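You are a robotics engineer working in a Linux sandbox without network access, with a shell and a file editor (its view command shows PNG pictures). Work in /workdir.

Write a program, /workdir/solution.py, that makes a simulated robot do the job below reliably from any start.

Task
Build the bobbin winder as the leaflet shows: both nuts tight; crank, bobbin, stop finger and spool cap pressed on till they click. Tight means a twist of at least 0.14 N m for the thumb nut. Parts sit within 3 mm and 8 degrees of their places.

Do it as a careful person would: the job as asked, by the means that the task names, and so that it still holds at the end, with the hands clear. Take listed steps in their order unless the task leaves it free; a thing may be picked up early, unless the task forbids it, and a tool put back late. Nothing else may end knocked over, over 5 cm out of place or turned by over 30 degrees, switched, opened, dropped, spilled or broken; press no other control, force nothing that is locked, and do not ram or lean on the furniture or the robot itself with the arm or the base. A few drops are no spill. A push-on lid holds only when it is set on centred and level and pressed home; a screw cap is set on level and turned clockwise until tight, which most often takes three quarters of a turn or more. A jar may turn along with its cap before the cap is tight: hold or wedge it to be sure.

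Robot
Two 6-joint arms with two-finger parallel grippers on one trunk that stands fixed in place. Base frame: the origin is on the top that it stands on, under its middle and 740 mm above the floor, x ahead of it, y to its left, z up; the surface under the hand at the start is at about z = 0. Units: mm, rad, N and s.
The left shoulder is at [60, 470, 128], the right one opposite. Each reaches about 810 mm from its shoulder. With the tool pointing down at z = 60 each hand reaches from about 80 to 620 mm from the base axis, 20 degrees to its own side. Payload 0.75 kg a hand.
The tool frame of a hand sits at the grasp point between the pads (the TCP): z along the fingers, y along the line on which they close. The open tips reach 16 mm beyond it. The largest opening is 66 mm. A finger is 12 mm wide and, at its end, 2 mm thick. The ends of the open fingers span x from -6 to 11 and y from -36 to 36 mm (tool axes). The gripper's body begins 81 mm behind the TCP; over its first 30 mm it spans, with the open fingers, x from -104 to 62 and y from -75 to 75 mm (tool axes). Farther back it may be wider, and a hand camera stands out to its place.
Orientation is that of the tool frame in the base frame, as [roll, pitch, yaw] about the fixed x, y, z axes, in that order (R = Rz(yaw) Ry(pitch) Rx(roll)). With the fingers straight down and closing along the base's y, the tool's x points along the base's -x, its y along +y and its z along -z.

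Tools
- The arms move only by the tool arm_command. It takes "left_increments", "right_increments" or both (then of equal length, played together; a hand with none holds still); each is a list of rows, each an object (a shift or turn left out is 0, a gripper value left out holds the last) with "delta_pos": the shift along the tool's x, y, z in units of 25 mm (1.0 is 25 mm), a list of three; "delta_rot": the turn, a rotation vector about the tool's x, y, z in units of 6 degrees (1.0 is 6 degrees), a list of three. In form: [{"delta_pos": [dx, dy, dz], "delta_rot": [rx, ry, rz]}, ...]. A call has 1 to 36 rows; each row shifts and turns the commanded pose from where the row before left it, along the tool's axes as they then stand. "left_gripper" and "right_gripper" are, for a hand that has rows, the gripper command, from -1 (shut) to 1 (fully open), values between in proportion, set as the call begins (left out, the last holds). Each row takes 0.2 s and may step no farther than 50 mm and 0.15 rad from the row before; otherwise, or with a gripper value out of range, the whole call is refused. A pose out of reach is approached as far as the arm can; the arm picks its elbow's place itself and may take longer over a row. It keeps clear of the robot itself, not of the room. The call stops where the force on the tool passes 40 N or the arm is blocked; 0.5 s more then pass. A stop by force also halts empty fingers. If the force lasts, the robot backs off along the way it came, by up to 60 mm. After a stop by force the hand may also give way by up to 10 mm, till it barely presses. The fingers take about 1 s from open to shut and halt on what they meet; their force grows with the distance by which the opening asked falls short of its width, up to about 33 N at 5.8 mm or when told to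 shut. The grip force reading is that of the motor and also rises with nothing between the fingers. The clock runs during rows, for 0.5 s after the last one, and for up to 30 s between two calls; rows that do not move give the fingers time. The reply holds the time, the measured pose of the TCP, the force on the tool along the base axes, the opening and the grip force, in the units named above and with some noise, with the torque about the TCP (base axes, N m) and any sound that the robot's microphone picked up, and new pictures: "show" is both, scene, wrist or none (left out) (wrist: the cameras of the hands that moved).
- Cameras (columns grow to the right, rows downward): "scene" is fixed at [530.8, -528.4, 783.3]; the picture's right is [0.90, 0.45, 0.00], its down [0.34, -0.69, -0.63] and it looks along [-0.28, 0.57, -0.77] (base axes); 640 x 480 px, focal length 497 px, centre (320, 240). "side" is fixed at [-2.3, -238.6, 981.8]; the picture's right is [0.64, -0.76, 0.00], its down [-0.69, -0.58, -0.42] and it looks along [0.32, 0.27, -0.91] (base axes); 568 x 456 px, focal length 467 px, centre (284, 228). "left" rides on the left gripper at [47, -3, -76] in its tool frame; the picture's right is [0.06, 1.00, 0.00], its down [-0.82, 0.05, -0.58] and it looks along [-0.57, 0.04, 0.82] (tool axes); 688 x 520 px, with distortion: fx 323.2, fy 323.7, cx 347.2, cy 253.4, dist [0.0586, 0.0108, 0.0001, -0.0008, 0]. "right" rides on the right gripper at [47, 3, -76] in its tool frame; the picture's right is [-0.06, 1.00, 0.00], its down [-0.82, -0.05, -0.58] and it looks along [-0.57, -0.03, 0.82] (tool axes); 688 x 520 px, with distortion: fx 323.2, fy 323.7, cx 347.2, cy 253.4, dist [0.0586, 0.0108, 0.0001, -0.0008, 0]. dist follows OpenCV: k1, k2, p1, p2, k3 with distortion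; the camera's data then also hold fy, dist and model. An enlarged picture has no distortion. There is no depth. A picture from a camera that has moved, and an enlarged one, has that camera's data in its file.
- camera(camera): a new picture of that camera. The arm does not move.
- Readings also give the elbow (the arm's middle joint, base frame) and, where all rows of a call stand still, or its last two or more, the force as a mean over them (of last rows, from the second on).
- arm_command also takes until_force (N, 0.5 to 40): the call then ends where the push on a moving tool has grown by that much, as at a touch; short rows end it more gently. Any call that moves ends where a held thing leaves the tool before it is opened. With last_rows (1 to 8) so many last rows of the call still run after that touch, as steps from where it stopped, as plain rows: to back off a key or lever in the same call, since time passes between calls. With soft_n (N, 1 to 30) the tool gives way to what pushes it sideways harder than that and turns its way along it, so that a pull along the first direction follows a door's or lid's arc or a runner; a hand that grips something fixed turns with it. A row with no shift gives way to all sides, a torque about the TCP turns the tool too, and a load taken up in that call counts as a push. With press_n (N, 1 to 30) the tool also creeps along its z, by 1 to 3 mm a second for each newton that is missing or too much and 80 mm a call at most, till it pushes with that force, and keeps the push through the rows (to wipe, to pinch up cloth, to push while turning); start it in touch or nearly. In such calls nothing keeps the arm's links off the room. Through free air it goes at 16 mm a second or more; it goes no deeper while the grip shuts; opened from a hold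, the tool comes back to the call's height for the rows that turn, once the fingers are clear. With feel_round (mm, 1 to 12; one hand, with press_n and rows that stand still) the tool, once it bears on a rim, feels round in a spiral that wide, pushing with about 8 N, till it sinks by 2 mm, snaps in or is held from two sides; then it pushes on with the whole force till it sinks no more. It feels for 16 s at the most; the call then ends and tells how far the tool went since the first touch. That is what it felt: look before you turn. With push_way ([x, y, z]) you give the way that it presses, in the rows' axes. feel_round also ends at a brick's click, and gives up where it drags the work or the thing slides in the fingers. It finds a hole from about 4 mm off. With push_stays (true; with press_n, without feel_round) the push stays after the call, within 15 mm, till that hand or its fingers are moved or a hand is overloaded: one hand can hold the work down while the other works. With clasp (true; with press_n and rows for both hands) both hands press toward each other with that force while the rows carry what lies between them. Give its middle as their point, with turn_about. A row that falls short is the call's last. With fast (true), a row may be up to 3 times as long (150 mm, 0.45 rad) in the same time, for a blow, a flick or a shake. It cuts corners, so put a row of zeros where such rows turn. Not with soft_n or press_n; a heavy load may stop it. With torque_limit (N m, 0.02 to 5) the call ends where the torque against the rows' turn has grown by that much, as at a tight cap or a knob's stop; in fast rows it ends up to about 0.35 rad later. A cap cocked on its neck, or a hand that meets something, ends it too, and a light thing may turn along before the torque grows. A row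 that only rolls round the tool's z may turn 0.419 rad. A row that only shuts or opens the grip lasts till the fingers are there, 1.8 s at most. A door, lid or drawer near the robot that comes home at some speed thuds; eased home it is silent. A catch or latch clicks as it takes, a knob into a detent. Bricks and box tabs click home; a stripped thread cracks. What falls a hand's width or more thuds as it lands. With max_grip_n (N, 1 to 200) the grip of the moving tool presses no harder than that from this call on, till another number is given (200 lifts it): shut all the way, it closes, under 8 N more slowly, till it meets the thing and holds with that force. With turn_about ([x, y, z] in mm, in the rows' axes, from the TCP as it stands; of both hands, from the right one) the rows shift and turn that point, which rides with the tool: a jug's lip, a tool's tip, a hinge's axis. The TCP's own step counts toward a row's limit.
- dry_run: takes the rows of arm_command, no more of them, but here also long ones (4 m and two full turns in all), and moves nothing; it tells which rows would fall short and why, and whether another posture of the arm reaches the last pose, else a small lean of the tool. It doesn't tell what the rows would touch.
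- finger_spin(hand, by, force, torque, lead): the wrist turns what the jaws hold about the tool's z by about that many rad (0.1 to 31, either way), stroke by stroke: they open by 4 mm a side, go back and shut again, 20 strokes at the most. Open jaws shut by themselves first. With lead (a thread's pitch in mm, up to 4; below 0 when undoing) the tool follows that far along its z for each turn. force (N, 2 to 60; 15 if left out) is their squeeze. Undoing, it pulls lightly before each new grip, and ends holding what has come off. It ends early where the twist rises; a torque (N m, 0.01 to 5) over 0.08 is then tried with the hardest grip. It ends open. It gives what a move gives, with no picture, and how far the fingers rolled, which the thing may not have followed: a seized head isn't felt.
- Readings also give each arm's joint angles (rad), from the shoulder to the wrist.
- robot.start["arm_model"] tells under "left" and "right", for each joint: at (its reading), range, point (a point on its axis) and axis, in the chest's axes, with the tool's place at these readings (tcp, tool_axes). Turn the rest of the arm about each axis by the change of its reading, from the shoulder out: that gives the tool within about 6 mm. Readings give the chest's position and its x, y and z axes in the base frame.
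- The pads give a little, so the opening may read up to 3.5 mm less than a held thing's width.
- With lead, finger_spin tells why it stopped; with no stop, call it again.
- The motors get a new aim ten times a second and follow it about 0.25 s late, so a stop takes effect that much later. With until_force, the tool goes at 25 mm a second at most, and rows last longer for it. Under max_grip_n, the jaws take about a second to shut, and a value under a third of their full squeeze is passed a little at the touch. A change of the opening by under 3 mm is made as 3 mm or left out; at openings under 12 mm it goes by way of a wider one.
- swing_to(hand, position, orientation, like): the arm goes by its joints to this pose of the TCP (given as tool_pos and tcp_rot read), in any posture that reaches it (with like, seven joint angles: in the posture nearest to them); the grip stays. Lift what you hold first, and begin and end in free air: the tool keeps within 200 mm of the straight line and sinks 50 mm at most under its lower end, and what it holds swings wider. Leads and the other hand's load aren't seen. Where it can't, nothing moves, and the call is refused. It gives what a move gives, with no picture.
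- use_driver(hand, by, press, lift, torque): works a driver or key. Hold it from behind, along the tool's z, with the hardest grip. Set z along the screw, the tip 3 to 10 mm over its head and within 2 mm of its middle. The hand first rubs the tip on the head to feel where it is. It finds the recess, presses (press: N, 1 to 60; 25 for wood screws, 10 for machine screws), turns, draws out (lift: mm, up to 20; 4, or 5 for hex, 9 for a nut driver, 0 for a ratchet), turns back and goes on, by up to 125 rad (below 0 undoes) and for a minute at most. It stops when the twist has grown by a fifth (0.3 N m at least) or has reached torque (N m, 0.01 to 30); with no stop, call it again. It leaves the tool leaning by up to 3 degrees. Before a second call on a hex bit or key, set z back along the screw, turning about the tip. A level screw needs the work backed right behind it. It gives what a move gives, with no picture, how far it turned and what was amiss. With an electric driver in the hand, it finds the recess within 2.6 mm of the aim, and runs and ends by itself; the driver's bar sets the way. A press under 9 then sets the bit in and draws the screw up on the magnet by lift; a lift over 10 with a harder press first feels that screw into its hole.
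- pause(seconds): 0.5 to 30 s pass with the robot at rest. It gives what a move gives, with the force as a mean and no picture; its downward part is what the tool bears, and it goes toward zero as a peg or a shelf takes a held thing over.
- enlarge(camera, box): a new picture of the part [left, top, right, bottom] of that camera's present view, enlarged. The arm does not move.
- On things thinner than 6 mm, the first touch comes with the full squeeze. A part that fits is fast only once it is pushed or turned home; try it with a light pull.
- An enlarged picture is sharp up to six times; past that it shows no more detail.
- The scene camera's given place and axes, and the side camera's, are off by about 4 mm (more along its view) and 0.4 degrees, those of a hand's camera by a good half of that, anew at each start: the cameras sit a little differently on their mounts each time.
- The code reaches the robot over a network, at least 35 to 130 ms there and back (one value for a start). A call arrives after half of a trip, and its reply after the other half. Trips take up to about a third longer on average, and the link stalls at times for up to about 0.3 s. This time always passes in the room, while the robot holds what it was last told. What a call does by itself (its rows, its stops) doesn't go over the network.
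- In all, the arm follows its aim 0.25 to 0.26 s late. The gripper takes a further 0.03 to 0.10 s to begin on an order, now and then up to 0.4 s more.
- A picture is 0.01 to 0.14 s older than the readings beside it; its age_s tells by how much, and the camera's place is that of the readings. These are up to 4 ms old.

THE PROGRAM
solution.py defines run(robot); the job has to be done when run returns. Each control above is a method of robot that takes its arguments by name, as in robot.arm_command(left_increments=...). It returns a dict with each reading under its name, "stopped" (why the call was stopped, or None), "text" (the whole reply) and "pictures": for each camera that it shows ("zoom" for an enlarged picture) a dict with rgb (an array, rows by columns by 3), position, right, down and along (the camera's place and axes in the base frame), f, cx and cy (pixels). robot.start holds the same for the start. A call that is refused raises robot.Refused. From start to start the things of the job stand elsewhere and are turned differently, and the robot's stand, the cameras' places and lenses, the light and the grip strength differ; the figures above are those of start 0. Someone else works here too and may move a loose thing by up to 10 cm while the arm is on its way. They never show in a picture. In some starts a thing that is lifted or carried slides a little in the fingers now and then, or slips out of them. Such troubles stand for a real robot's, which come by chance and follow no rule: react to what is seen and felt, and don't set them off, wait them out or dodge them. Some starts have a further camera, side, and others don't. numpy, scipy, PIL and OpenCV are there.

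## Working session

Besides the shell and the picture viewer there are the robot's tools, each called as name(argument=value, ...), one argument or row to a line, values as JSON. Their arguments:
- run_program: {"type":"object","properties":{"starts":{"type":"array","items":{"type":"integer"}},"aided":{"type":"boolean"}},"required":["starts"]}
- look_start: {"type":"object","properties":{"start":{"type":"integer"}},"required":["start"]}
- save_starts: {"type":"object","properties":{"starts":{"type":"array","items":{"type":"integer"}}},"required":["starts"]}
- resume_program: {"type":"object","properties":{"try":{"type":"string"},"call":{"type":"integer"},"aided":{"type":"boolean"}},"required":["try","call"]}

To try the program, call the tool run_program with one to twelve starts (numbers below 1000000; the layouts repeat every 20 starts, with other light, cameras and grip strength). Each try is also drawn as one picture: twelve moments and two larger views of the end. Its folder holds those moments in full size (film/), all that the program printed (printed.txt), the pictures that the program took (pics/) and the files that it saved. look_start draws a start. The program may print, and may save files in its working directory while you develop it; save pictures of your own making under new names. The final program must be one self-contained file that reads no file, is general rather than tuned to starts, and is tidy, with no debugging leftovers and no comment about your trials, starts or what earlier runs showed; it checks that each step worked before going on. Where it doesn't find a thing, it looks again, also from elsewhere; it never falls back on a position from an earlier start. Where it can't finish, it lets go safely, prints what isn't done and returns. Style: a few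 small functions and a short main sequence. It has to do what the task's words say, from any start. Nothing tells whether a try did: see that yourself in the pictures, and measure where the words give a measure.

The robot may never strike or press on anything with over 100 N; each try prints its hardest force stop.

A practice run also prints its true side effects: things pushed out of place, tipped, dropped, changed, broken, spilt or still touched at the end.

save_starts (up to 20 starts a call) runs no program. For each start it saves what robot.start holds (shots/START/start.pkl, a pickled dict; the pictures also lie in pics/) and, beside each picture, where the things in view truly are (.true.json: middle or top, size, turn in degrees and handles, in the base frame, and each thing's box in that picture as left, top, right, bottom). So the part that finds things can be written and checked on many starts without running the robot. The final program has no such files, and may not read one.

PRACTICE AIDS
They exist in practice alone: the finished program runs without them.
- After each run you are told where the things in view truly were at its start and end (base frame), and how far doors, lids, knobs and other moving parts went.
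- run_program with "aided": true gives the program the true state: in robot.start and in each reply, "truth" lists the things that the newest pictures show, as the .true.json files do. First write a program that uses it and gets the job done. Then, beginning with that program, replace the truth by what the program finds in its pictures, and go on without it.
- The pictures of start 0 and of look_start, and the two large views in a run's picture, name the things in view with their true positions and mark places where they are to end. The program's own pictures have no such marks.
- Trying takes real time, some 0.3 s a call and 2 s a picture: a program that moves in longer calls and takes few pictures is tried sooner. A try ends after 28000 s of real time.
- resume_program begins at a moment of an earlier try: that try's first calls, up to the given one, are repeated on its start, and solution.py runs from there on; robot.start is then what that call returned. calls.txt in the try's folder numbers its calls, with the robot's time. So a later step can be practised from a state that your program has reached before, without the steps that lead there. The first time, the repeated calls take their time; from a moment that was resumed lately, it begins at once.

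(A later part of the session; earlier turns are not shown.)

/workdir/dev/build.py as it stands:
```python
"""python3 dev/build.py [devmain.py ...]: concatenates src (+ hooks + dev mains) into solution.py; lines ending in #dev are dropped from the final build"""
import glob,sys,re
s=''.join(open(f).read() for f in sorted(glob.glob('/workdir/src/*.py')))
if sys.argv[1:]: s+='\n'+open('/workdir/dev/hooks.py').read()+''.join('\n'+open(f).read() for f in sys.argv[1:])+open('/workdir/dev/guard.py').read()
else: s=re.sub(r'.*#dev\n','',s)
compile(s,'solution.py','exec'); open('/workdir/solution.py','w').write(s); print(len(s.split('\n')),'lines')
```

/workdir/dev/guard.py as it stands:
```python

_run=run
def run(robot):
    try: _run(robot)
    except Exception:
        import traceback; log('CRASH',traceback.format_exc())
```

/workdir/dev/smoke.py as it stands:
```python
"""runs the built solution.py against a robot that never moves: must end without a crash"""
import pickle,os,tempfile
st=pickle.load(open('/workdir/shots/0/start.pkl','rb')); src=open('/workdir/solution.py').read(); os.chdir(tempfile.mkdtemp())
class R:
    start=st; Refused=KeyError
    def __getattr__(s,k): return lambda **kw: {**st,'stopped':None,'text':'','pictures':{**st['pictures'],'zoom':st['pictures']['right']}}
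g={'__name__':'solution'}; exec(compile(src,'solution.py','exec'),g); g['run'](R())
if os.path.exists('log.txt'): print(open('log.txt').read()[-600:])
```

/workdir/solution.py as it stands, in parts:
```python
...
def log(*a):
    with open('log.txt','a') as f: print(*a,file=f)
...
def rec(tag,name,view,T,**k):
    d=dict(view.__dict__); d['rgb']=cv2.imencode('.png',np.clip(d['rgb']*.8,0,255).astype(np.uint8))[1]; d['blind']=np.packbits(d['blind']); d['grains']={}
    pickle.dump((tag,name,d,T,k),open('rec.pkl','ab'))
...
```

run_program(
  starts=[12,13,14,15,16,17,18,19,20,21,23,24],
)

```text
start 12: the program ran to its end; ended at 1087 s after 692 calls; force stops 0; side effects: none; picture: runs/079_start12/film.png
truly, at the start (base frame, mm): drive wheel middle [41.0, -242.0, 24.0], turned -60.0 degrees; idler hub middle [439.0, 54.0, 7.0], turned -14.0 degrees; rubber tyre middle [412.0, 265.0, 5.0], turned -7.0 degrees; spindle middle [247.0, 230.0, 23.0], turned 58.0 degrees; bridge plate middle [414.0, -123.0, 16.0], turned -101.0 degrees; spool pin middle [363.0, 80.0, 49.0], turned -91.0 degrees; felt pad middle [365.0, 184.0, 20.0], turned -91.0 degrees; thread spool middle [170.0, 89.0, 26.0], turned -176.0 degrees; thread guide middle [364.0, 132.0, 32.0], turned -91.0 degrees; thumb nut middle [356.0, -19.0, 7.0], turned 172.0 degrees; thumb nut middle [215.0, -484.0, 7.0], turned 103.0 degrees; crank middle [248.0, -251.0, 8.0], turned -4.0 degrees; bobbin middle [217.0, 99.0, 6.0], turned 3.0 degrees; stop finger middle [331.0, -246.0, 6.0], turned -77.0 degrees; spool cap middle [269.0, -386.0, 6.0], turned 112.0 degrees; winder base middle [270.0, -70.0, 29.0], turned -90.0 degrees
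truly, at the end (base frame, mm): drive wheel middle [253.0, -114.0, 42.0], turned -80.0 degrees; idler hub middle [254.0, -70.0, 25.0], turned 169.0 degrees; rubber tyre middle [255.0, -71.0, 31.0], turned 40.0 degrees; spindle middle [254.0, -45.0, 41.0], turned -122.0 degrees; bridge plate middle [414.0, -123.0, 16.0], turned -101.0 degrees; spool pin middle [362.0, 80.0, 49.0], turned -91.0 degrees; felt pad middle [365.0, 184.0, 20.0], turned -91.0 degrees; thread spool middle [170.0, 89.0, 26.0], turned -176.0 degrees; thread guide middle [364.0, 132.0, 32.0], turned -91.0 degrees; thumb nut middle [356.0, -19.0, 7.0], turned 172.0 degrees; thumb nut middle [215.0, -484.0, 7.0], turned 103.0 degrees; crank middle [248.0, -251.0, 8.0], turned -4.0 degrees; bobbin middle [217.0, 99.0, 6.0], turned 3.0 degrees; stop finger middle [331.0, -246.0, 6.0], turned -77.0 degrees; spool cap middle [269.0, -386.0, 6.0], turned 112.0 degrees; pin rest middle [364.0, 132.0, 13.0], turned -91.0 degrees
idler hub: the fingers missed the idler hub
idler hub: dropped
rubber tyre: dropped
rubber tyre: dropped
rubber tyre: the fingers missed the rubber tyre
rubber tyre: the fingers missed the rubber tyre
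rubber tyre: the rubber tyre is not where it was
rubber tyre: the fingers missed the rubber tyre
rubber tyre: the rubber tyre is not where it was
lost rubber tyre the rubber tyre was not found
spindle: dropped
Not fitted: rubber tyre, bridge plate, thumb nut, thumb nut, bobbin, crank, stop finger, thread guide, spool pin, felt pad, thread spool, spool cap

start 13: the program ran to its end; ended at 1931 s after 1166 calls; force stops 0; side effects: none; picture: runs/079_start13/film.png
truly, at the start (base frame, mm): drive wheel middle [83.0, -249.0, 24.0], turned 139.0 degrees; idler hub middle [445.0, -35.0, 7.0], turned -82.0 degrees; rubber tyre middle [239.0, 315.0, 5.0], turned 20.0 degrees; spindle middle [242.0, 137.0, 23.0], turned -131.0 degrees; bridge plate middle [335.0, 23.0, 16.0], turned -112.0 degrees; spool pin middle [357.0, 172.0, 49.0], turned -88.0 degrees; felt pad middle [354.0, 276.0, 20.0], turned -88.0 degrees; thread spool middle [420.0, 306.0, 26.0], turned -165.0 degrees; thread guide middle [355.0, 224.0, 32.0], turned -88.0 degrees; thumb nut middle [317.0, -201.0, 7.0], turned -108.0 degrees; thumb nut middle [355.0, -289.0, 7.0], turned -175.0 degrees; crank middle [475.0, -297.0, 8.0], turned 18.0 degrees; bobbin middle [277.0, 230.0, 6.0], turned 36.0 degrees; stop finger middle [166.0, -205.0, 6.0], turned 98.0 degrees; spool cap middle [375.0, -113.0, 6.0], turned -83.0 degrees; pin rest middle [355.0, 224.0, 13.0], turned -88.0 degrees
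truly, at the end (base frame, mm): drive wheel middle [204.0, -68.0, 42.0], turned 126.0 degrees; idler hub middle [202.0, -24.0, 25.0], turned -137.0 degrees; rubber tyre middle [208.0, 7.0, 22.0], turned -103.0 degrees; spindle middle [223.0, 13.0, 30.0], turned 119.0 degrees; bridge plate middle [335.0, 23.0, 16.0], turned -112.0 degrees; spool pin middle [357.0, 172.0, 49.0], turned -88.0 degrees; felt pad middle [354.0, 276.0, 20.0], turned -88.0 degrees; thread spool middle [420.0, 306.0, 26.0], turned -165.0 degrees; thread guide middle [355.0, 224.0, 32.0], turned -88.0 degrees; thumb nut middle [317.0, -201.0, 7.0], turned -108.0 degrees; thumb nut middle [355.0, -289.0, 7.0], turned -175.0 degrees; crank middle [475.0, -297.0, 8.0], turned 18.0 degrees; bobbin middle [277.0, 230.0, 6.0], turned 36.0 degrees; stop finger middle [166.0, -205.0, 6.0], turned 98.0 degrees; spool cap middle [375.0, -113.0, 6.0], turned -83.0 degrees; pin rest middle [355.0, 224.0, 13.0], turned -88.0 degrees
idler hub: dropped
rubber tyre: dropped
rubber tyre: dropped
rubber tyre: the fingers did not get to the rubber tyre
rubber tyre: the fingers did not get to the rubber tyre
rubber tyre: the rubber tyre is out of reach
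rubber tyre: the rubber tyre is out of reach
rubber tyre: the rubber tyre is not where it was
lost rubber tyre the rubber tyre was not found
spindle: dropped
spindle: the fingers missed the spindle
spindle: the fingers missed the spindle
lost spindle the spindle was not found
Not fitted: rubber tyre, spindle, bridge plate, thumb nut, thumb nut, bobbin, crank, stop finger, thread guide, spool pin, felt pad, thread spool, spool cap

start 14: the program ran to its end; ended at 1000 s after 628 calls; force stops 0; side effects: none; picture: runs/079_start14/film.png
truly, at the start (base frame, mm): drive wheel middle [266.0, -149.0, 24.0], turned 174.0 degrees; idler hub middle [193.0, 212.0, 7.0], turned 165.0 degrees; rubber tyre middle [39.0, 161.0, 5.0], turned 73.0 degrees; spindle middle [369.0, -37.0, 23.0], turned 39.0 degrees; bridge plate middle [286.0, 32.0, 16.0], turned -97.0 degrees; spool pin middle [306.0, 171.0, 49.0], turned -97.0 degrees; felt pad middle [319.0, 275.0, 20.0], turned -97.0 degrees; thread spool middle [164.0, 349.0, 26.0], turned -69.0 degrees; thread guide middle [312.0, 223.0, 32.0], turned -97.0 degrees; thumb nut middle [364.0, -231.0, 7.0], turned -52.0 degrees; thumb nut middle [268.0, -224.0, 7.0], turned 38.0 degrees; crank middle [-28.0, -252.0, 8.0], turned 136.0 degrees; bobbin middle [352.0, 96.0, 6.0], turned -38.0 degrees; stop finger middle [94.0, -4.0, 6.0], turned 4.0 degrees; spool cap middle [120.0, -294.0, 6.0], turned 34.0 degrees; pin rest middle [312.0, 223.0, 13.0], turned -97.0 degrees
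truly, at the end (base frame, mm): drive wheel middle [156.0, -15.0, 42.0], turned -169.0 degrees; idler hub middle [156.0, 28.0, 25.0], turned 102.0 degrees; rubber tyre middle [156.0, 28.0, 26.0], turned 32.0 degrees; spindle middle [156.0, 54.0, 41.0], turned 59.0 degrees; bridge plate middle [286.0, 32.0, 16.0], turned -97.0 degrees; spool pin middle [306.0, 171.0, 49.0], turned -97.0 degrees; felt pad middle [319.0, 275.0, 20.0], turned -97.0 degrees; thread spool middle [164.0, 349.0, 26.0], turned -69.0 degrees; thread guide middle [312.0, 223.0, 32.0], turned -97.0 degrees; thumb nut middle [364.0, -231.0, 7.0], turned -52.0 degrees; thumb nut middle [268.0, -224.0, 7.0], turned 38.0 degrees; crank middle [-28.0, -252.0, 8.0], turned 136.0 degrees; bobbin middle [352.0, 96.0, 6.0], turned -38.0 degrees; stop finger middle [94.0, -4.0, 6.0], turned 4.0 degrees; spool cap middle [120.0, -294.0, 6.0], turned 34.0 degrees; pin rest middle [312.0, 223.0, 13.0], turned -97.0 degrees
idler hub: dropped
idler hub: the idler hub has swung in the fingers
rubber tyre: dropped
rubber tyre: dropped
rubber tyre: the rubber tyre is not where it was
spindle: dropped
Not fitted: bridge plate, thumb nut, thumb nut, bobbin, crank, stop finger, thread guide, spool pin, felt pad, thread spool, spool cap

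start 15: the program ran to its end; ended at 839 s after 564 calls; force stops 0; side effects: none; picture: runs/079_start15/film.png
truly, at the start (base frame, mm): drive wheel middle [216.0, -232.0, 24.0], turned -31.0 degrees; idler hub middle [508.0, 213.0, 7.0], turned 180.0 degrees; rubber tyre middle [425.0, 348.0, 5.0], turned -21.0 degrees; spindle middle [216.0, 182.0, 23.0], turned 152.0 degrees; bridge plate middle [323.0, -40.0, 16.0], turned -87.0 degrees; spool pin middle [423.0, 159.0, 49.0], turned -88.0 degrees; felt pad middle [420.0, 263.0, 20.0], turned -88.0 degrees; thread spool middle [-3.0, 105.0, 26.0], turned -172.0 degrees; thread guide middle [422.0, 211.0, 32.0], turned -88.0 degrees; thumb nut middle [128.0, -115.0, 7.0], turned 58.0 degrees; thumb nut middle [89.0, -314.0, 7.0], turned -37.0 degrees; crank middle [293.0, -342.0, 8.0], turned -68.0 degrees; bobbin middle [336.0, 93.0, 6.0], turned 126.0 degrees; stop finger middle [140.0, -221.0, 6.0], turned 35.0 degrees; spool cap middle [395.0, -227.0, 6.0], turned 157.0 degrees; bridge rest middle [323.0, -39.0, 6.0], turned -87.0 degrees
truly, at the end (base frame, mm): drive wheel middle [206.0, -65.0, 42.0], turned -16.0 degrees; idler hub middle [206.0, -22.0, 25.0], turned 28.0 degrees; rubber tyre middle [206.0, -22.0, 26.0], turned -1.0 degrees; spindle middle [206.0, 4.0, 41.0], turned 1.0 degrees; bridge plate middle [323.0, -40.0, 16.0], turned -87.0 degrees; spool pin middle [423.0, 159.0, 49.0], turned -88.0 degrees; felt pad middle [420.0, 263.0, 20.0], turned -88.0 degrees; thread spool middle [-3.0, 105.0, 26.0], turned -172.0 degrees; thread guide middle [422.0, 211.0, 32.0], turned -88.0 degrees; thumb nut middle [128.0, -115.0, 7.0], turned 58.0 degrees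; thumb nut middle [89.0, -314.0, 7.0], turned -37.0 degrees; crank middle [293.0, -342.0, 8.0], turned -68.0 degrees; bobbin middle [336.0, 93.0, 6.0], turned 126.0 degrees; stop finger middle [140.0, -221.0, 6.0], turned 35.0 degrees; spool cap middle [395.0, -227.0, 6.0], turned 157.0 degrees; pin rest middle [422.0, 211.0, 13.0], turned -88.0 degrees
idler hub: dropped
rubber tyre: dropped
rubber tyre: dropped
spindle: dropped
Not fitted: bridge plate, thumb nut, thumb nut, bobbin, crank, stop finger, thread guide, spool pin, felt pad, thread spool, spool cap

start 16: the program ran to its end; ended at 959 s after 622 calls; force stops 0; side effects: none; picture: runs/079_start16/film.png
truly, at the start (base frame, mm): drive wheel middle [287.0, -237.0, 24.0], turned 40.0 degrees; idler hub middle [54.0, 111.0, 7.0], turned -66.0 degrees; rubber tyre middle [195.0, 537.0, 5.0], turned 62.0 degrees; spindle middle [407.0, 308.0, 23.0], turned 87.0 degrees; bridge plate middle [343.0, 43.0, 16.0], turned -116.0 degrees; spool pin middle [306.0, 260.0, 49.0], turned -105.0 degrees; felt pad middle [334.0, 360.0, 20.0], turned -105.0 degrees; thread spool middle [210.0, 246.0, 26.0], turned -77.0 degrees; thread guide middle [320.0, 310.0, 32.0], turned -105.0 degrees; thumb nut middle [441.0, -180.0, 7.0], turned -65.0 degrees; thumb nut middle [213.0, -212.0, 7.0], turned 54.0 degrees; crank middle [440.0, -12.0, 8.0], turned 53.0 degrees; bobbin middle [429.0, 206.0, 6.0], turned -137.0 degrees; stop finger middle [183.0, -141.0, 6.0], turned 38.0 degrees; spool cap middle [394.0, -110.0, 6.0], turned -108.0 degrees; bridge rest middle [343.0, 44.0, 6.0], turned -116.0 degrees
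truly, at the end (base frame, mm): drive wheel middle [205.0, 33.0, 42.0], turned 102.0 degrees; idler hub middle [205.0, 76.0, 25.0], turned 90.0 degrees; rubber tyre middle [205.0, 76.0, 26.0], turned -19.0 degrees; spindle middle [206.0, 102.0, 41.0], turned -31.0 degrees; bridge plate middle [343.0, 43.0, 16.0], turned -116.0 degrees; spool pin middle [306.0, 260.0, 49.0], turned -105.0 degrees; felt pad middle [334.0, 360.0, 20.0], turned -105.0 degrees; thread spool middle [210.0, 246.0, 26.0], turned -77.0 degrees; thread guide middle [320.0, 310.0, 32.0], turned -105.0 degrees; thumb nut middle [441.0, -180.0, 7.0], turned -65.0 degrees; thumb nut middle [213.0, -212.0, 7.0], turned 54.0 degrees; crank middle [440.0, -12.0, 8.0], turned 53.0 degrees; bobbin middle [429.0, 206.0, 6.0], turned -137.0 degrees; stop finger middle [183.0, -141.0, 6.0], turned 38.0 degrees; spool cap middle [394.0, -110.0, 6.0], turned -108.0 degrees; pin rest middle [320.0, 310.0, 13.0], turned -105.0 degrees
idler hub: the idler hub is not where it was
idler hub: dropped
idler hub: the fingers missed the idler hub
idler hub: the fingers missed the idler hub
idler hub: the fingers missed the idler hub
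idler hub: the fingers missed the idler hub
idler hub: the fingers missed the idler hub
rubber tyre: dropped
rubber tyre: dropped
spindle: dropped
Not fitted: bridge plate, thumb nut, thumb nut, bobbin, crank, stop finger, thread guide, spool pin, felt pad, thread spool, spool cap

start 17: the program ran to its end; ended at 736 s after 495 calls; force stops 0; side effects: none; picture: runs/079_start17/film.png
truly, at the start (base frame, mm): drive wheel middle [250.0, -286.0, 24.0], turned 59.0 degrees; idler hub middle [433.0, 114.0, 7.0], turned 17.0 degrees; rubber tyre middle [209.0, 312.0, 5.0], turned -79.0 degrees; spindle middle [81.0, 259.0, 23.0], turned 59.0 degrees; bridge plate middle [324.0, 66.0, 16.0], turned -80.0 degrees; spool pin middle [338.0, 198.0, 49.0], turned -91.0 degrees; felt pad middle [341.0, 302.0, 20.0], turned -91.0 degrees; thread spool middle [165.0, 249.0, 26.0], turned -14.0 degrees; thread guide middle [340.0, 250.0, 32.0], turned -91.0 degrees; thumb nut middle [284.0, -217.0, 7.0], turned -43.0 degrees; thumb nut middle [328.0, -141.0, 7.0], turned -67.0 degrees; crank middle [410.0, -10.0, 8.0], turned 132.0 degrees; bobbin middle [426.0, 271.0, 6.0], turned 7.0 degrees; stop finger middle [77.0, 11.0, 6.0], turned -61.0 degrees; spool cap middle [434.0, -134.0, 6.0], turned -43.0 degrees; bridge rest middle [323.0, 67.0, 6.0], turned -80.0 degrees
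truly, at the end (base frame, mm): drive wheel middle [206.0, 35.0, 42.0], turned 137.0 degrees; idler hub middle [206.0, 78.0, 25.0], turned 29.0 degrees; rubber tyre middle [205.0, 78.0, 26.0], turned 11.0 degrees; spindle middle [206.0, 104.0, 41.0], turned 120.0 degrees; bridge plate middle [324.0, 66.0, 16.0], turned -80.0 degrees; spool pin middle [338.0, 198.0, 49.0], turned -91.0 degrees; felt pad middle [341.0, 302.0, 20.0], turned -91.0 degrees; thread spool middle [165.0, 249.0, 26.0], turned -14.0 degrees; thread guide middle [340.0, 250.0, 32.0], turned -91.0 degrees; thumb nut middle [284.0, -217.0, 7.0], turned -43.0 degrees; thumb nut middle [328.0, -141.0, 7.0], turned -67.0 degrees; crank middle [410.0, -10.0, 8.0], turned 132.0 degrees; bobbin middle [426.0, 271.0, 6.0], turned 7.0 degrees; stop finger middle [77.0, 11.0, 6.0], turned -61.0 degrees; spool cap middle [434.0, -134.0, 6.0], turned -43.0 degrees; pin rest middle [340.0, 250.0, 13.0], turned -91.0 degrees
drive wheel: stopped in row 11 (right hand): the held thing left the tool; the commanded pose is now the measured one
idler hub: dropped
rubber tyre: dropped
rubber tyre: dropped
spindle: dropped
Not fitted: bridge plate, thumb nut, thumb nut, bobbin, crank, stop finger, thread guide, spool pin, felt pad, thread spool, spool cap

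start 18: the program ran to its end; ended at 1084 s after 672 calls; force stops 0; side effects: none; picture: runs/079_start18/film.png
truly, at the start (base frame, mm): drive wheel middle [312.0, -199.0, 24.0], turned 116.0 degrees; idler hub middle [87.0, 213.0, 7.0], turned 146.0 degrees; rubber tyre middle [220.0, 285.0, 5.0], turned 114.0 degrees; spindle middle [457.0, 310.0, 23.0], turned -71.0 degrees; bridge plate middle [318.0, -29.0, 16.0], turned -93.0 degrees; spool pin middle [337.0, 102.0, 49.0], turned -99.0 degrees; felt pad middle [353.0, 204.0, 20.0], turned -99.0 degrees; thread spool middle [223.0, 410.0, 26.0], turned 107.0 degrees; thread guide middle [345.0, 153.0, 32.0], turned -99.0 degrees; thumb nut middle [216.0, -354.0, 7.0], turned -35.0 degrees; thumb nut middle [398.0, -192.0, 7.0], turned -36.0 degrees; crank middle [155.0, -222.0, 8.0], turned 125.0 degrees; bobbin middle [508.0, 280.0, 6.0], turned 28.0 degrees; stop finger middle [403.0, -19.0, 6.0], turned 121.0 degrees; spool cap middle [446.0, -291.0, 6.0], turned 110.0 degrees; bridge rest middle [318.0, -28.0, 6.0], turned -93.0 degrees
truly, at the end (base frame, mm): drive wheel middle [206.0, -65.0, 42.0], turned 145.0 degrees; idler hub middle [190.0, -34.0, 31.0], turned 95.0 degrees; rubber tyre middle [220.0, 285.0, 5.0], turned 114.0 degrees; spindle middle [206.0, 4.0, 41.0], turned -15.0 degrees; bridge plate middle [318.0, -29.0, 16.0], turned -93.0 degrees; spool pin middle [337.0, 102.0, 49.0], turned -99.0 degrees; felt pad middle [353.0, 204.0, 20.0], turned -99.0 degrees; thread spool middle [223.0, 410.0, 26.0], turned 107.0 degrees; thread guide middle [345.0, 153.0, 32.0], turned -99.0 degrees; thumb nut middle [216.0, -354.0, 7.0], turned -35.0 degrees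; thumb nut middle [398.0, -192.0, 7.0], turned -36.0 degrees; crank middle [155.0, -222.0, 8.0], turned 125.0 degrees; bobbin middle [508.0, 280.0, 6.0], turned 28.0 degrees; stop finger middle [403.0, -19.0, 6.0], turned 121.0 degrees; spool cap middle [446.0, -291.0, 6.0], turned 110.0 degrees; pin rest middle [345.0, 153.0, 13.0], turned -99.0 degrees
idler hub: dropped
idler hub: the idler hub is out of reach
idler hub: the idler hub is out of reach
idler hub: the fingers missed the idler hub
idler hub: the idler hub is not where it was
idler hub: the idler hub is out of reach
lost idler hub too many calls
spindle: dropped
Not fitted: idler hub, rubber tyre, bridge plate, thumb nut, thumb nut, bobbin, crank, stop finger, thread guide, spool pin, felt pad, thread spool, spool cap

start 19: the program ran to its end; ended at 925 s after 577 calls; force stops 0; side effects: none; picture: runs/079_start19/film.png
truly, at the start (base frame, mm): drive wheel middle [78.0, -255.0, 24.0], turned 152.0 degrees; idler hub middle [443.0, 161.0, 7.0], turned 19.0 degrees; rubber tyre middle [83.0, 211.0, 5.0], turned 174.0 degrees; spindle middle [384.0, 211.0, 23.0], turned -7.0 degrees; bridge plate middle [396.0, 1.0, 16.0], turned -101.0 degrees; spool pin middle [312.0, 248.0, 49.0], turned -70.0 degrees; felt pad middle [276.0, 346.0, 20.0], turned -70.0 degrees; thread spool middle [499.0, 312.0, 26.0], turned -140.0 degrees; thread guide middle [294.0, 297.0, 32.0], turned -70.0 degrees; thumb nut middle [487.0, -14.0, 7.0], turned -80.0 degrees; thumb nut middle [185.0, -102.0, 7.0], turned -166.0 degrees; crank middle [267.0, -263.0, 8.0], turned 21.0 degrees; bobbin middle [379.0, 438.0, 6.0], turned -30.0 degrees; stop finger middle [246.0, -145.0, 6.0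], turned -30.0 degrees; spool cap middle [291.0, -374.0, 6.0], turned 16.0 degrees; winder base middle [270.0, 30.0, 29.0], turned -90.0 degrees
truly, at the end (base frame, mm): drive wheel middle [256.0, -15.0, 42.0], turned 121.0 degrees; idler hub middle [179.0, 58.0, 7.0], turned -108.0 degrees; rubber tyre middle [83.0, 211.0, 5.0], turned 174.0 degrees; spindle middle [256.0, 54.0, 41.0], turned -180.0 degrees; bridge plate middle [396.0, 1.0, 16.0], turned -101.0 degrees; spool pin middle [312.0, 248.0, 49.0], turned -70.0 degrees; felt pad middle [276.0, 346.0, 20.0], turned -70.0 degrees; thread spool middle [499.0, 312.0, 26.0], turned -140.0 degrees; thread guide middle [294.0, 297.0, 32.0], turned -70.0 degrees; thumb nut middle [487.0, -14.0, 7.0], turned -80.0 degrees; thumb nut middle [185.0, -102.0, 7.0], turned -166.0 degrees; crank middle [267.0, -263.0, 8.0], turned 21.0 degrees; bobbin middle [379.0, 438.0, 6.0], turned -30.0 degrees; stop finger middle [246.0, -145.0, 6.0], turned -30.0 degrees; spool cap middle [291.0, -374.0, 6.0], turned 16.0 degrees; pin rest middle [294.0, 297.0, 13.0], turned -70.0 degrees
idler hub: dropped
idler hub: stopped in row 1 (right hand): the arm was blocked (forearm on the robot's body); the commanded pose is now the measured one
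idler hub: the fingers did not get to the idler hub
lost idler hub too many calls
spindle: dropped
Not fitted: idler hub, rubber tyre, bridge plate, thumb nut, thumb nut, bobbin, crank, stop finger, thread guide, spool pin, felt pad, thread spool, spool cap

start 20: the program ran to its end; ended at 1155 s after 719 calls; force stops 0; side effects: none; picture: runs/079_start20/film.png
truly, at the start (base frame, mm): drive wheel middle [409.0, -213.0, 24.0], turned -56.0 degrees; idler hub middle [338.0, 364.0, 7.0], turned 83.0 degrees; rubber tyre middle [362.0, 229.0, 5.0], turned -157.0 degrees; spindle middle [430.0, 352.0, 23.0], turned 24.0 degrees; bridge plate middle [338.0, -53.0, 16.0], turned -100.0 degrees; spool pin middle [296.0, 150.0, 49.0], turned -89.0 degrees; felt pad middle [294.0, 254.0, 20.0], turned -89.0 degrees; thread spool middle [203.0, 394.0, 26.0], turned -97.0 degrees; thread guide middle [295.0, 202.0, 32.0], turned -89.0 degrees; thumb nut middle [481.0, -251.0, 7.0], turned 100.0 degrees; thumb nut middle [267.0, -340.0, 7.0], turned 145.0 degrees; crank middle [185.0, -277.0, 8.0], turned 6.0 degrees; bobbin middle [325.0, 68.0, 6.0], turned 76.0 degrees; stop finger middle [277.0, -193.0, 6.0], turned -72.0 degrees; spool cap middle [59.0, -181.0, 6.0], turned -130.0 degrees; pin rest middle [295.0, 202.0, 13.0], turned -89.0 degrees
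truly, at the end (base frame, mm): drive wheel middle [206.0, -65.0, 42.0], turned -8.0 degrees; idler hub middle [206.0, -22.0, 25.0], turned 11.0 degrees; rubber tyre middle [206.0, -22.0, 26.0], turned 92.0 degrees; spindle middle [206.0, 4.0, 41.0], turned 130.0 degrees; bridge plate middle [338.0, -53.0, 16.0], turned -100.0 degrees; spool pin middle [296.0, 150.0, 49.0], turned -89.0 degrees; felt pad middle [294.0, 254.0, 20.0], turned -89.0 degrees; thread spool middle [203.0, 394.0, 26.0], turned -97.0 degrees; thread guide middle [295.0, 202.0, 32.0], turned -89.0 degrees; thumb nut middle [481.0, -251.0, 7.0], turned 100.0 degrees; thumb nut middle [267.0, -340.0, 7.0], turned 145.0 degrees; crank middle [185.0, -277.0, 8.0], turned 6.0 degrees; bobbin middle [325.0, 68.0, 6.0], turned 76.0 degrees; stop finger middle [277.0, -193.0, 6.0], turned -72.0 degrees; spool cap middle [59.0, -181.0, 6.0], turned -130.0 degrees; pin rest middle [295.0, 202.0, 13.0], turned -89.0 degrees
idler hub: dropped
idler hub: the idler hub is not where it was
rubber tyre: dropped
rubber tyre: the fingers missed the rubber tyre
rubber tyre: the fingers missed the rubber tyre
rubber tyre: the fingers missed the rubber tyre
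rubber tyre: dropped
rubber tyre: the fingers missed the rubber tyre
rubber tyre: the fingers missed the rubber tyre
rubber tyre: the fingers missed the rubber tyre
spindle: dropped
Not fitted: bridge plate, thumb nut, thumb nut, bobbin, crank, stop finger, thread guide, spool pin, felt pad, thread spool, spool cap

start 21: the program ran to its end; ended at 780 s after 502 calls; force stops 0; side effects: none; picture: runs/079_start21/film.png
truly, at the start (base frame, mm): drive wheel middle [405.0, -365.0, 24.0], turned -83.0 degrees; idler hub middle [133.0, 292.0, 7.0], turned 68.0 degrees; rubber tyre middle [193.0, 203.0, 5.0], turned -76.0 degrees; spindle middle [443.0, 161.0, 23.0], turned -126.0 degrees; bridge plate middle [366.0, 75.0, 16.0], turned -88.0 degrees; spool pin middle [347.0, 249.0, 49.0], turned -85.0 degrees; felt pad middle [338.0, 353.0, 20.0], turned -85.0 degrees; thread spool middle [440.0, 271.0, 26.0], turned -18.0 degrees; thread guide middle [343.0, 301.0, 32.0], turned -85.0 degrees; thumb nut middle [106.0, -141.0, 7.0], turned 42.0 degrees; thumb nut middle [427.0, -126.0, 7.0], turned 151.0 degrees; crank middle [459.0, -55.0, 8.0], turned -8.0 degrees; bobbin middle [467.0, -3.0, 6.0], turned -31.0 degrees; stop finger middle [242.0, -160.0, 6.0], turned -108.0 degrees; spool cap middle [331.0, -250.0, 6.0], turned -41.0 degrees; winder base middle [270.0, 30.0, 29.0], turned -90.0 degrees
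truly, at the end (base frame, mm): drive wheel middle [256.0, -15.0, 42.0], turned -40.0 degrees; idler hub middle [256.0, 28.0, 25.0], turned 72.0 degrees; rubber tyre middle [256.0, 28.0, 26.0], turned -168.0 degrees; spindle middle [256.0, 54.0, 41.0], turned -6.0 degrees; bridge plate middle [366.0, 75.0, 16.0], turned -88.0 degrees; spool pin middle [347.0, 249.0, 49.0], turned -85.0 degrees; felt pad middle [338.0, 353.0, 20.0], turned -85.0 degrees; thread spool middle [440.0, 271.0, 26.0], turned -18.0 degrees; thread guide middle [343.0, 301.0, 32.0], turned -85.0 degrees; thumb nut middle [106.0, -141.0, 7.0], turned 42.0 degrees; thumb nut middle [427.0, -126.0, 7.0], turned 151.0 degrees; crank middle [459.0, -55.0, 8.0], turned -8.0 degrees; bobbin middle [467.0, -3.0, 6.0], turned -31.0 degrees; stop finger middle [242.0, -160.0, 6.0], turned -108.0 degrees; spool cap middle [331.0, -250.0, 6.0], turned -41.0 degrees; pin rest middle [343.0, 301.0, 13.0], turned -85.0 degrees
idler hub: stopped in row 6 (left hand): the held thing left the tool; the commanded pose is now the measured one
idler hub: dropped
rubber tyre: dropped
rubber tyre: dropped
rubber tyre: the fingers missed the rubber tyre
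rubber tyre: the fingers did not get to the rubber tyre
rubber tyre: the rubber tyre is not where it was
spindle: dropped
Not fitted: bridge plate, thumb nut, thumb nut, bobbin, crank, stop finger, thread guide, spool pin, felt pad, thread spool, spool cap

start 23: the program ran to its end; ended at 1364 s after 793 calls; force stops 0; side effects: none; picture: runs/079_start23/film.png
truly, at the start (base frame, mm): drive wheel middle [445.0, -398.0, 24.0], turned -63.0 degrees; idler hub middle [469.0, 110.0, 7.0], turned -45.0 degrees; rubber tyre middle [179.0, 83.0, 5.0], turned -136.0 degrees; spindle middle [328.0, 304.0, 23.0], turned -13.0 degrees; bridge plate middle [406.0, -43.0, 16.0], turned -90.0 degrees; spool pin middle [407.0, 93.0, 49.0], turned -85.0 degrees; felt pad middle [398.0, 197.0, 20.0], turned -85.0 degrees; thread spool middle [123.0, -12.0, 26.0], turned 86.0 degrees; thread guide middle [403.0, 145.0, 32.0], turned -85.0 degrees; thumb nut middle [231.0, -403.0, 7.0], turned -140.0 degrees; thumb nut middle [390.0, -325.0, 7.0], turned 85.0 degrees; crank middle [92.0, -240.0, 8.0], turned -53.0 degrees; bobbin middle [371.0, -164.0, 6.0], turned 36.0 degrees; stop finger middle [259.0, -286.0, 6.0], turned 79.0 degrees; spool cap middle [447.0, -267.0, 6.0], turned 103.0 degrees; bridge rest middle [406.0, -42.0, 6.0], turned -90.0 degrees
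truly, at the end (base frame, mm): drive wheel middle [256.0, -115.0, 42.0], turned -18.0 degrees; idler hub middle [256.0, -72.0, 25.0], turned 134.0 degrees; rubber tyre middle [256.0, -71.0, 26.0], turned -12.0 degrees; spindle middle [386.0, -54.0, 9.0], turned -26.0 degrees; bridge plate middle [407.0, -43.0, 16.0], turned -90.0 degrees; spool pin middle [407.0, 93.0, 49.0], turned -85.0 degrees; felt pad middle [398.0, 197.0, 20.0], turned -85.0 degrees; thread spool middle [123.0, -12.0, 26.0], turned 86.0 degrees; thread guide middle [403.0, 145.0, 32.0], turned -85.0 degrees; thumb nut middle [231.0, -403.0, 7.0], turned -140.0 degrees; thumb nut middle [390.0, -325.0, 7.0], turned 85.0 degrees; crank middle [92.0, -240.0, 8.0], turned -53.0 degrees; bobbin middle [371.0, -164.0, 6.0], turned 36.0 degrees; stop finger middle [259.0, -286.0, 6.0], turned 79.0 degrees; spool cap middle [447.0, -267.0, 6.0], turned 103.0 degrees; pin rest middle [403.0, 145.0, 13.0], turned -85.0 degrees
idler hub: dropped
rubber tyre: the rubber tyre is not where it was
rubber tyre: dropped
rubber tyre: the fingers missed the rubber tyre
rubber tyre: the fingers missed the rubber tyre
rubber tyre: dropped
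spindle: dropped
spindle: the spindle is out of reach
spindle: the spindle is out of reach
spindle: the spindle is out of reach
lost spindle the spindle was not found
Not fitted: spindle, bridge plate, thumb nut, thumb nut, bobbin, crank, stop finger, thread guide, spool pin, felt pad, thread spool, spool cap

start 24: the program ran to its end; ended at 869 s after 569 calls; force stops 0; side effects: none; picture: runs/079_start24/film.png
truly, at the start (base frame, mm): drive wheel middle [183.0, -165.0, 24.0], turned -143.0 degrees; idler hub middle [332.0, 287.0, 7.0], turned -74.0 degrees; rubber tyre middle [246.0, 416.0, 5.0], turned 3.0 degrees; spindle middle [92.0, 273.0, 23.0], turned -128.0 degrees; bridge plate middle [305.0, 46.0, 16.0], turned -104.0 degrees; spool pin middle [236.0, 242.0, 49.0], turned -106.0 degrees; felt pad middle [266.0, 342.0, 20.0], turned -106.0 degrees; thread spool middle [156.0, 319.0, 26.0], turned 134.0 degrees; thread guide middle [251.0, 292.0, 32.0], turned -106.0 degrees; thumb nut middle [150.0, -367.0, 7.0], turned 90.0 degrees; thumb nut middle [195.0, -250.0, 7.0], turned 89.0 degrees; crank middle [305.0, -91.0, 8.0], turned -33.0 degrees; bobbin middle [327.0, 232.0, 6.0], turned 144.0 degrees; stop finger middle [196.0, -336.0, 6.0], turned -59.0 degrees; spool cap middle [-27.0, -82.0, 6.0], turned 71.0 degrees; leaflet middle [518.0, 12.0, 133.0], turned -92.0 degrees
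truly, at the end (base frame, mm): drive wheel middle [156.0, -15.0, 42.0], turned -126.0 degrees; idler hub middle [156.0, 28.0, 25.0], turned 155.0 degrees; rubber tyre middle [156.0, 28.0, 26.0], turned 132.0 degrees; spindle middle [156.0, 54.0, 41.0], turned -109.0 degrees; bridge plate middle [305.0, 46.0, 16.0], turned -104.0 degrees; spool pin middle [236.0, 242.0, 49.0], turned -106.0 degrees; felt pad middle [266.0, 342.0, 20.0], turned -106.0 degrees; thread spool middle [156.0, 319.0, 26.0], turned 134.0 degrees; thread guide middle [251.0, 292.0, 32.0], turned -106.0 degrees; thumb nut middle [150.0, -367.0, 7.0], turned 90.0 degrees; thumb nut middle [195.0, -250.0, 7.0], turned 89.0 degrees; crank middle [305.0, -91.0, 8.0], turned -33.0 degrees; bobbin middle [327.0, 232.0, 6.0], turned 144.0 degrees; stop finger middle [196.0, -336.0, 6.0], turned -59.0 degrees; spool cap middle [-27.0, -82.0, 6.0], turned 71.0 degrees; pin rest middle [251.0, 292.0, 13.0], turned -106.0 degrees
idler hub: dropped
rubber tyre: dropped
rubber tyre: dropped
rubber tyre: the fingers missed the rubber tyre
rubber tyre: the rubber tyre is not where it was
spindle: dropped
Not fitted: bridge plate, thumb nut, thumb nut, bobbin, crank, stop finger, thread guide, spool pin, felt pad, thread spool, spool cap
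```

```bash
cd /workdir && awk '/DROPPED idler/{f=1} f' runs/079_start19/log.txt | grep -v "   dry" | cut -c1-190 | head -40; echo; diff -r /tmp/src076 src; awk 'length>120' src/*.py | grep -v '#dev' | head
```

```text
DROPPED idler hub 150 [266.6    7.72  78.1 ] in base frame [ -2.59 -19.67  78.1 ]
TROUBLE 150 dropped (array([266.6 ,   7.72,  78.1 ]), 32.7)
  base 155 [-0.52 -0.67  0.4  -0.19 -0.29 -0.05] share 0.77
  inspect 156 [-0.04 -0.85  4.22  0.52 -0.41 -0.  ] score 0.11 share 0.46
  found idler hub 0.89 [277.76  37.69  27.12] tilt 180
PLAN idler hub left 163 [180.    60.    14.41] yaw 15 285 lean 137
  seen 168 [-1.88 -1.   -5.58  0.03  0.1  -0.  ] score 0.90 share 0.77
  grasp [-1.06  1.16  0.61 -0.2  -0.06 -0.08] width 27.0
  held 182 [-1.01 -0.01 -3.55  0.02 -1.52 -0.  ] tilt 107.8 share 0.84 0.84 pinch [ 0.71 -0.01  9.57]
  set down [ 0.48  0.35 -0.37 -0.57 -0.11  0.35] [-0.8  3.5  8.1]
PLAN idler hub right 192 [180.    60.    14.41] yaw 285 165 lean 90
  seen 199 [-1.57  0.65 -2.51  1.31  0.31  0.1 ] score 0.65 share 0.58
  grasp [-2.43  0.34  0.85  0.23 -0.12  0.28] width 20.4
  held 211 [ 1.02 -0.11 -0.28 -0.01 -0.26 -0.02] tilt 108.8 share 0.62 0.71 pinch [ 2.47 -0.1  13.33]
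  set down [-0.06 -0.43 -2.02  0.08 -0.12  0.  ] [-0.1  1.6  6.7]
PLAN idler hub right 221 [180.    60.     4.63] yaw 165 345 lean 62
  seen 226 [-0.22 -1.5   0.96  0.01  0.73 -2.79] score 0.61 share 0.52
   call 237 arm_command | clock: 376.0 / right joints allow a turn about the tool's z of: [4.014, -0.349] / the right forearm leant on something, up to 47 N / hardest press of base, trunk or
TROUBLE 237 stopped in row 1 (right hand): the arm was blocked (forearm on the robot's body); the commanded pose is now the measured one (array([173.22,  61.25,  13.42]), 18.0)
PLAN idler hub right 240 [180.    60.     4.46] yaw 162 45 lean 61
  seen 245 [  1.99  -8.93   6.48   1.11  -0.11 -12.94] score 0.45 share 0.50
TROUBLE 253 the fingers did not get to the idler hub (array([172.33,  57.58,  34.14]), 33.0)
  found idler hub 0.57 [183.94  48.95  11.34] tilt 109
PLAN idler hub left 431 [180.    60.     4.61] yaw 151 60 lean 62
  seen 438 [ 1.63 -0.13 -1.74  3.22  5.71 -2.69] score 0.46 share 0.59
  grasp [-1.15  0.95 -0.17  0.47 -0.38 -0.03] width 20.4
  held 454 [-1.42  0.61  4.14 -0.16 11.29 -0.02] tilt 30.6 share 0.67 0.75 pinch [ 1.59  0.58 20.36]
  set down [ 0.   -0.68 -1.57  0.75  0.06 -0.29] [-1.   0.2  6.8]
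FAILED idler hub too many calls 464
CHECKPOINT 1 469 clock 757.2 15:21:53 cpu 162
PLAN spindle left 469 seated yaw 315 240 lean 9
  seen 474 [-0.14 -0.58 -1.35  0.12 -0.02  0.  ] score 0.61 share 0.77
  grasp [ 0.35  1.31  0.59  0.15 -0.29 -0.98] width 16.5
DROPPED spindle 483 [238.37  45.21  53.43] in base frame [-30.39  18.43  53.43]
TROUBLE 483 dropped (array([238.37,  45.21,  53.43]), 28.5)
  base 488 [ 0.11 -0.05 -0.47 -0.3  -0.02 -0.1 ] share 0.79
  inspect 489 [ 1.08 -1.47 14.8  -0.22 -0.3   0.  ] score 0.12 share 0.73
  found spindle 0.73 [237.89  45.21  13.78] tilt 0
PLAN spindle right 496 [180.    0.   -0.1] yaw 180 90 lean 5
  seen 503 [-1.07 -0.03 -1.78  0.1  -0.2   0.  ] score 0.67 share 0.82

diff -r /tmp/src076/70_plan.py src/70_plan.py
24c24,25
<         yaws = np.add(ALONG, np.arctan2(part.T[2, 1], part.T[2, 0]))
---
>         skews = [0] if part.lying else [0, -0.25, 0.25, -0.5, 0.5]
>         yaws = np.add.outer(skews, ALONG).ravel() + np.arctan2(part.T[2, 1], part.T[2, 0])
30a32,33
>     if part.shape is SPINDLE and part.lying:
>         usual += [Hold((0, 0, z), 8, yaws) for z in (22, 27)]
104c107
<     to the part's seat as well."""
---
>     to the part's seat as well. A part that lies may roll, so it is kept well off the trunk."""
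116c119,120
<     places = [place for place in places if relief.depth(place[None]) <= 0 and handy(place, arm.shoulder)]
---
>     places = [place for place in places if relief.depth(place[None]) <= 0 and handy(place, arm.shoulder)
>               and norm(place) > 150 * part.lying]
diff -r /tmp/src076/75_find.py src/75_find.py
5c5
< TABLE_TOP = [block(0, 0, 900, 900, -1, 0)]
---
> TABLE_TOP, WHEEL_TOP = [block(0, 0, 900, 900, -1, 0)], [block(ROW, -25, 32, 50, 29, 30)]
12c12,13
< SIDE, HEAD, LEANING = (0, 1.57, 0), (3.14, 0, 0), (0, 0.42, 0.08)
---
> SIDE, HEAD = (0, 1.57, 0), (3.14, 0, 0)
> LEANING, STEEP, PROPPED = [(0, 0.42, 0.08)], [(0, 0.95, 0.08)], [(0, 1.5, 0.08), (0, 2, 0.08)]
14,17c15,19
<           (PLATE, [(0.42, 0, 0.08), (-0.42, 0, 0.08)]), (SPINDLE, [SIDE, (0, 1.77, 0)]),
<           (NUT, [SIDE, (3.14, 0, -0.15), LEANING]), (BOBBIN, [(0, 1.57, -0.1), LEANING]),
<           (HUB, [(0, 1.9, 0), HEAD, LEANING]), (CAP, [(0, 2.15, 0), HEAD, LEANING]),
<           (WHEEL, [(0, 2.13, 0), LEANING]), (TYRE, [SIDE, LEANING]), (FELT, [SIDE, LEANING]),
---
>           (PLATE, [(0.42, 0, 0.08), (-0.42, 0, 0.08)]), (SPINDLE, [SIDE, (0, 1.77, 0)] + PROPPED),
>           (NUT, [SIDE, (3.14, 0, -0.15)] + LEANING), (BOBBIN, [(0, 1.57, -0.1)] + LEANING),
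>           (HUB, [(0, 1.9, 0), HEAD] + LEANING + STEEP), (CAP, [(0, 2.15, 0), HEAD] + LEANING + STEEP),
>           (WHEEL, [(0, 2.13, 0)] + LEANING + STEEP + PROPPED),
>           *((shape, [SIDE] + LEANING + STEEP) for shape in (TYRE, FELT)),
25c27
<         ways += next((ways for shape, ways in FALLEN if shape is part.shape), [LEANING])
---
>         ways += next((ways for shape, ways in FALLEN if shape is part.shape), LEANING)
43c45,46
<     return [(TABLE_TOP, np.eye(4))] + raised
---
>     wheels = [(WHEEL_TOP, bench.base)] * (fallen and bench.parts[0].fitted and not bench.parts[4].fitted)
>     return [(TABLE_TOP, np.eye(4))] + raised + wheels
66c69,70
<     near &= (np.abs(apply(inv(at), floor))[..., :2] - radius + 4.5 < (board[0].hx, board[0].hy)).all(2)
---
>     local = apply(inv(at), floor)[..., :2] - (board[0].x, board[0].y)
>     near &= (np.abs(local) - radius + 4.5 < (board[0].hx, board[0].hy)).all(2)
68c72
<     busy = (busy & ~hidden_floor(view, things, level)).astype(np.uint8)
---
>     busy = (busy & ~hidden_floor(view, [] if board is WHEEL_TOP else things, level)).astype(np.uint8)
94c98,99
<     table, or that the picture does not show it whole. On the base it mirrors strange paint."""
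---
>     table, or that the picture does not show it whole. On the base it mirrors strange paint.
>     Seen edge on, a disc matches any straight edge, so it has to show its own paint."""
97a103,105
>     telling = ((painted & own & (RED | DARK) > 0) & (inside > 0)).sum() / max(inside.sum(), 1)
>     if suspect.shape in (WHEEL, TYRE) and askew(T) and telling < 0.12:
>         return 1
131c139
<     leaning = 0.2 < tilt_of(T) < 0.8
---
>     leaning = suspect.handicap > 0
151c159,160
<         if score > best[0] and taken.depth(middle[None]) < 0:
---
>         flesh = apply(T, [(14, 0, 7), (-14, 0, 7)]) if suspect.shape is TYRE else middle[None]
>         if score > best[0] and taken.depth(flesh) < 0:
```

```bash
cd /workdir && python3 dev/build.py && python3 -W ignore dev/smoke.py | cut -c1-80 && grep -c "log(\|rec(\|#dev\|open(" solution.py; cp solution.py dev/solution_080.bak && md5sum solution.py
```

```text
2055 lines
Stopped: the base was not found
Not fitted: drive wheel, idler hub, rubber tyre, spindle, bridge plate, thumb nu
3
df568b1210faf93e8cb4d8de668679d1  solution.py
```

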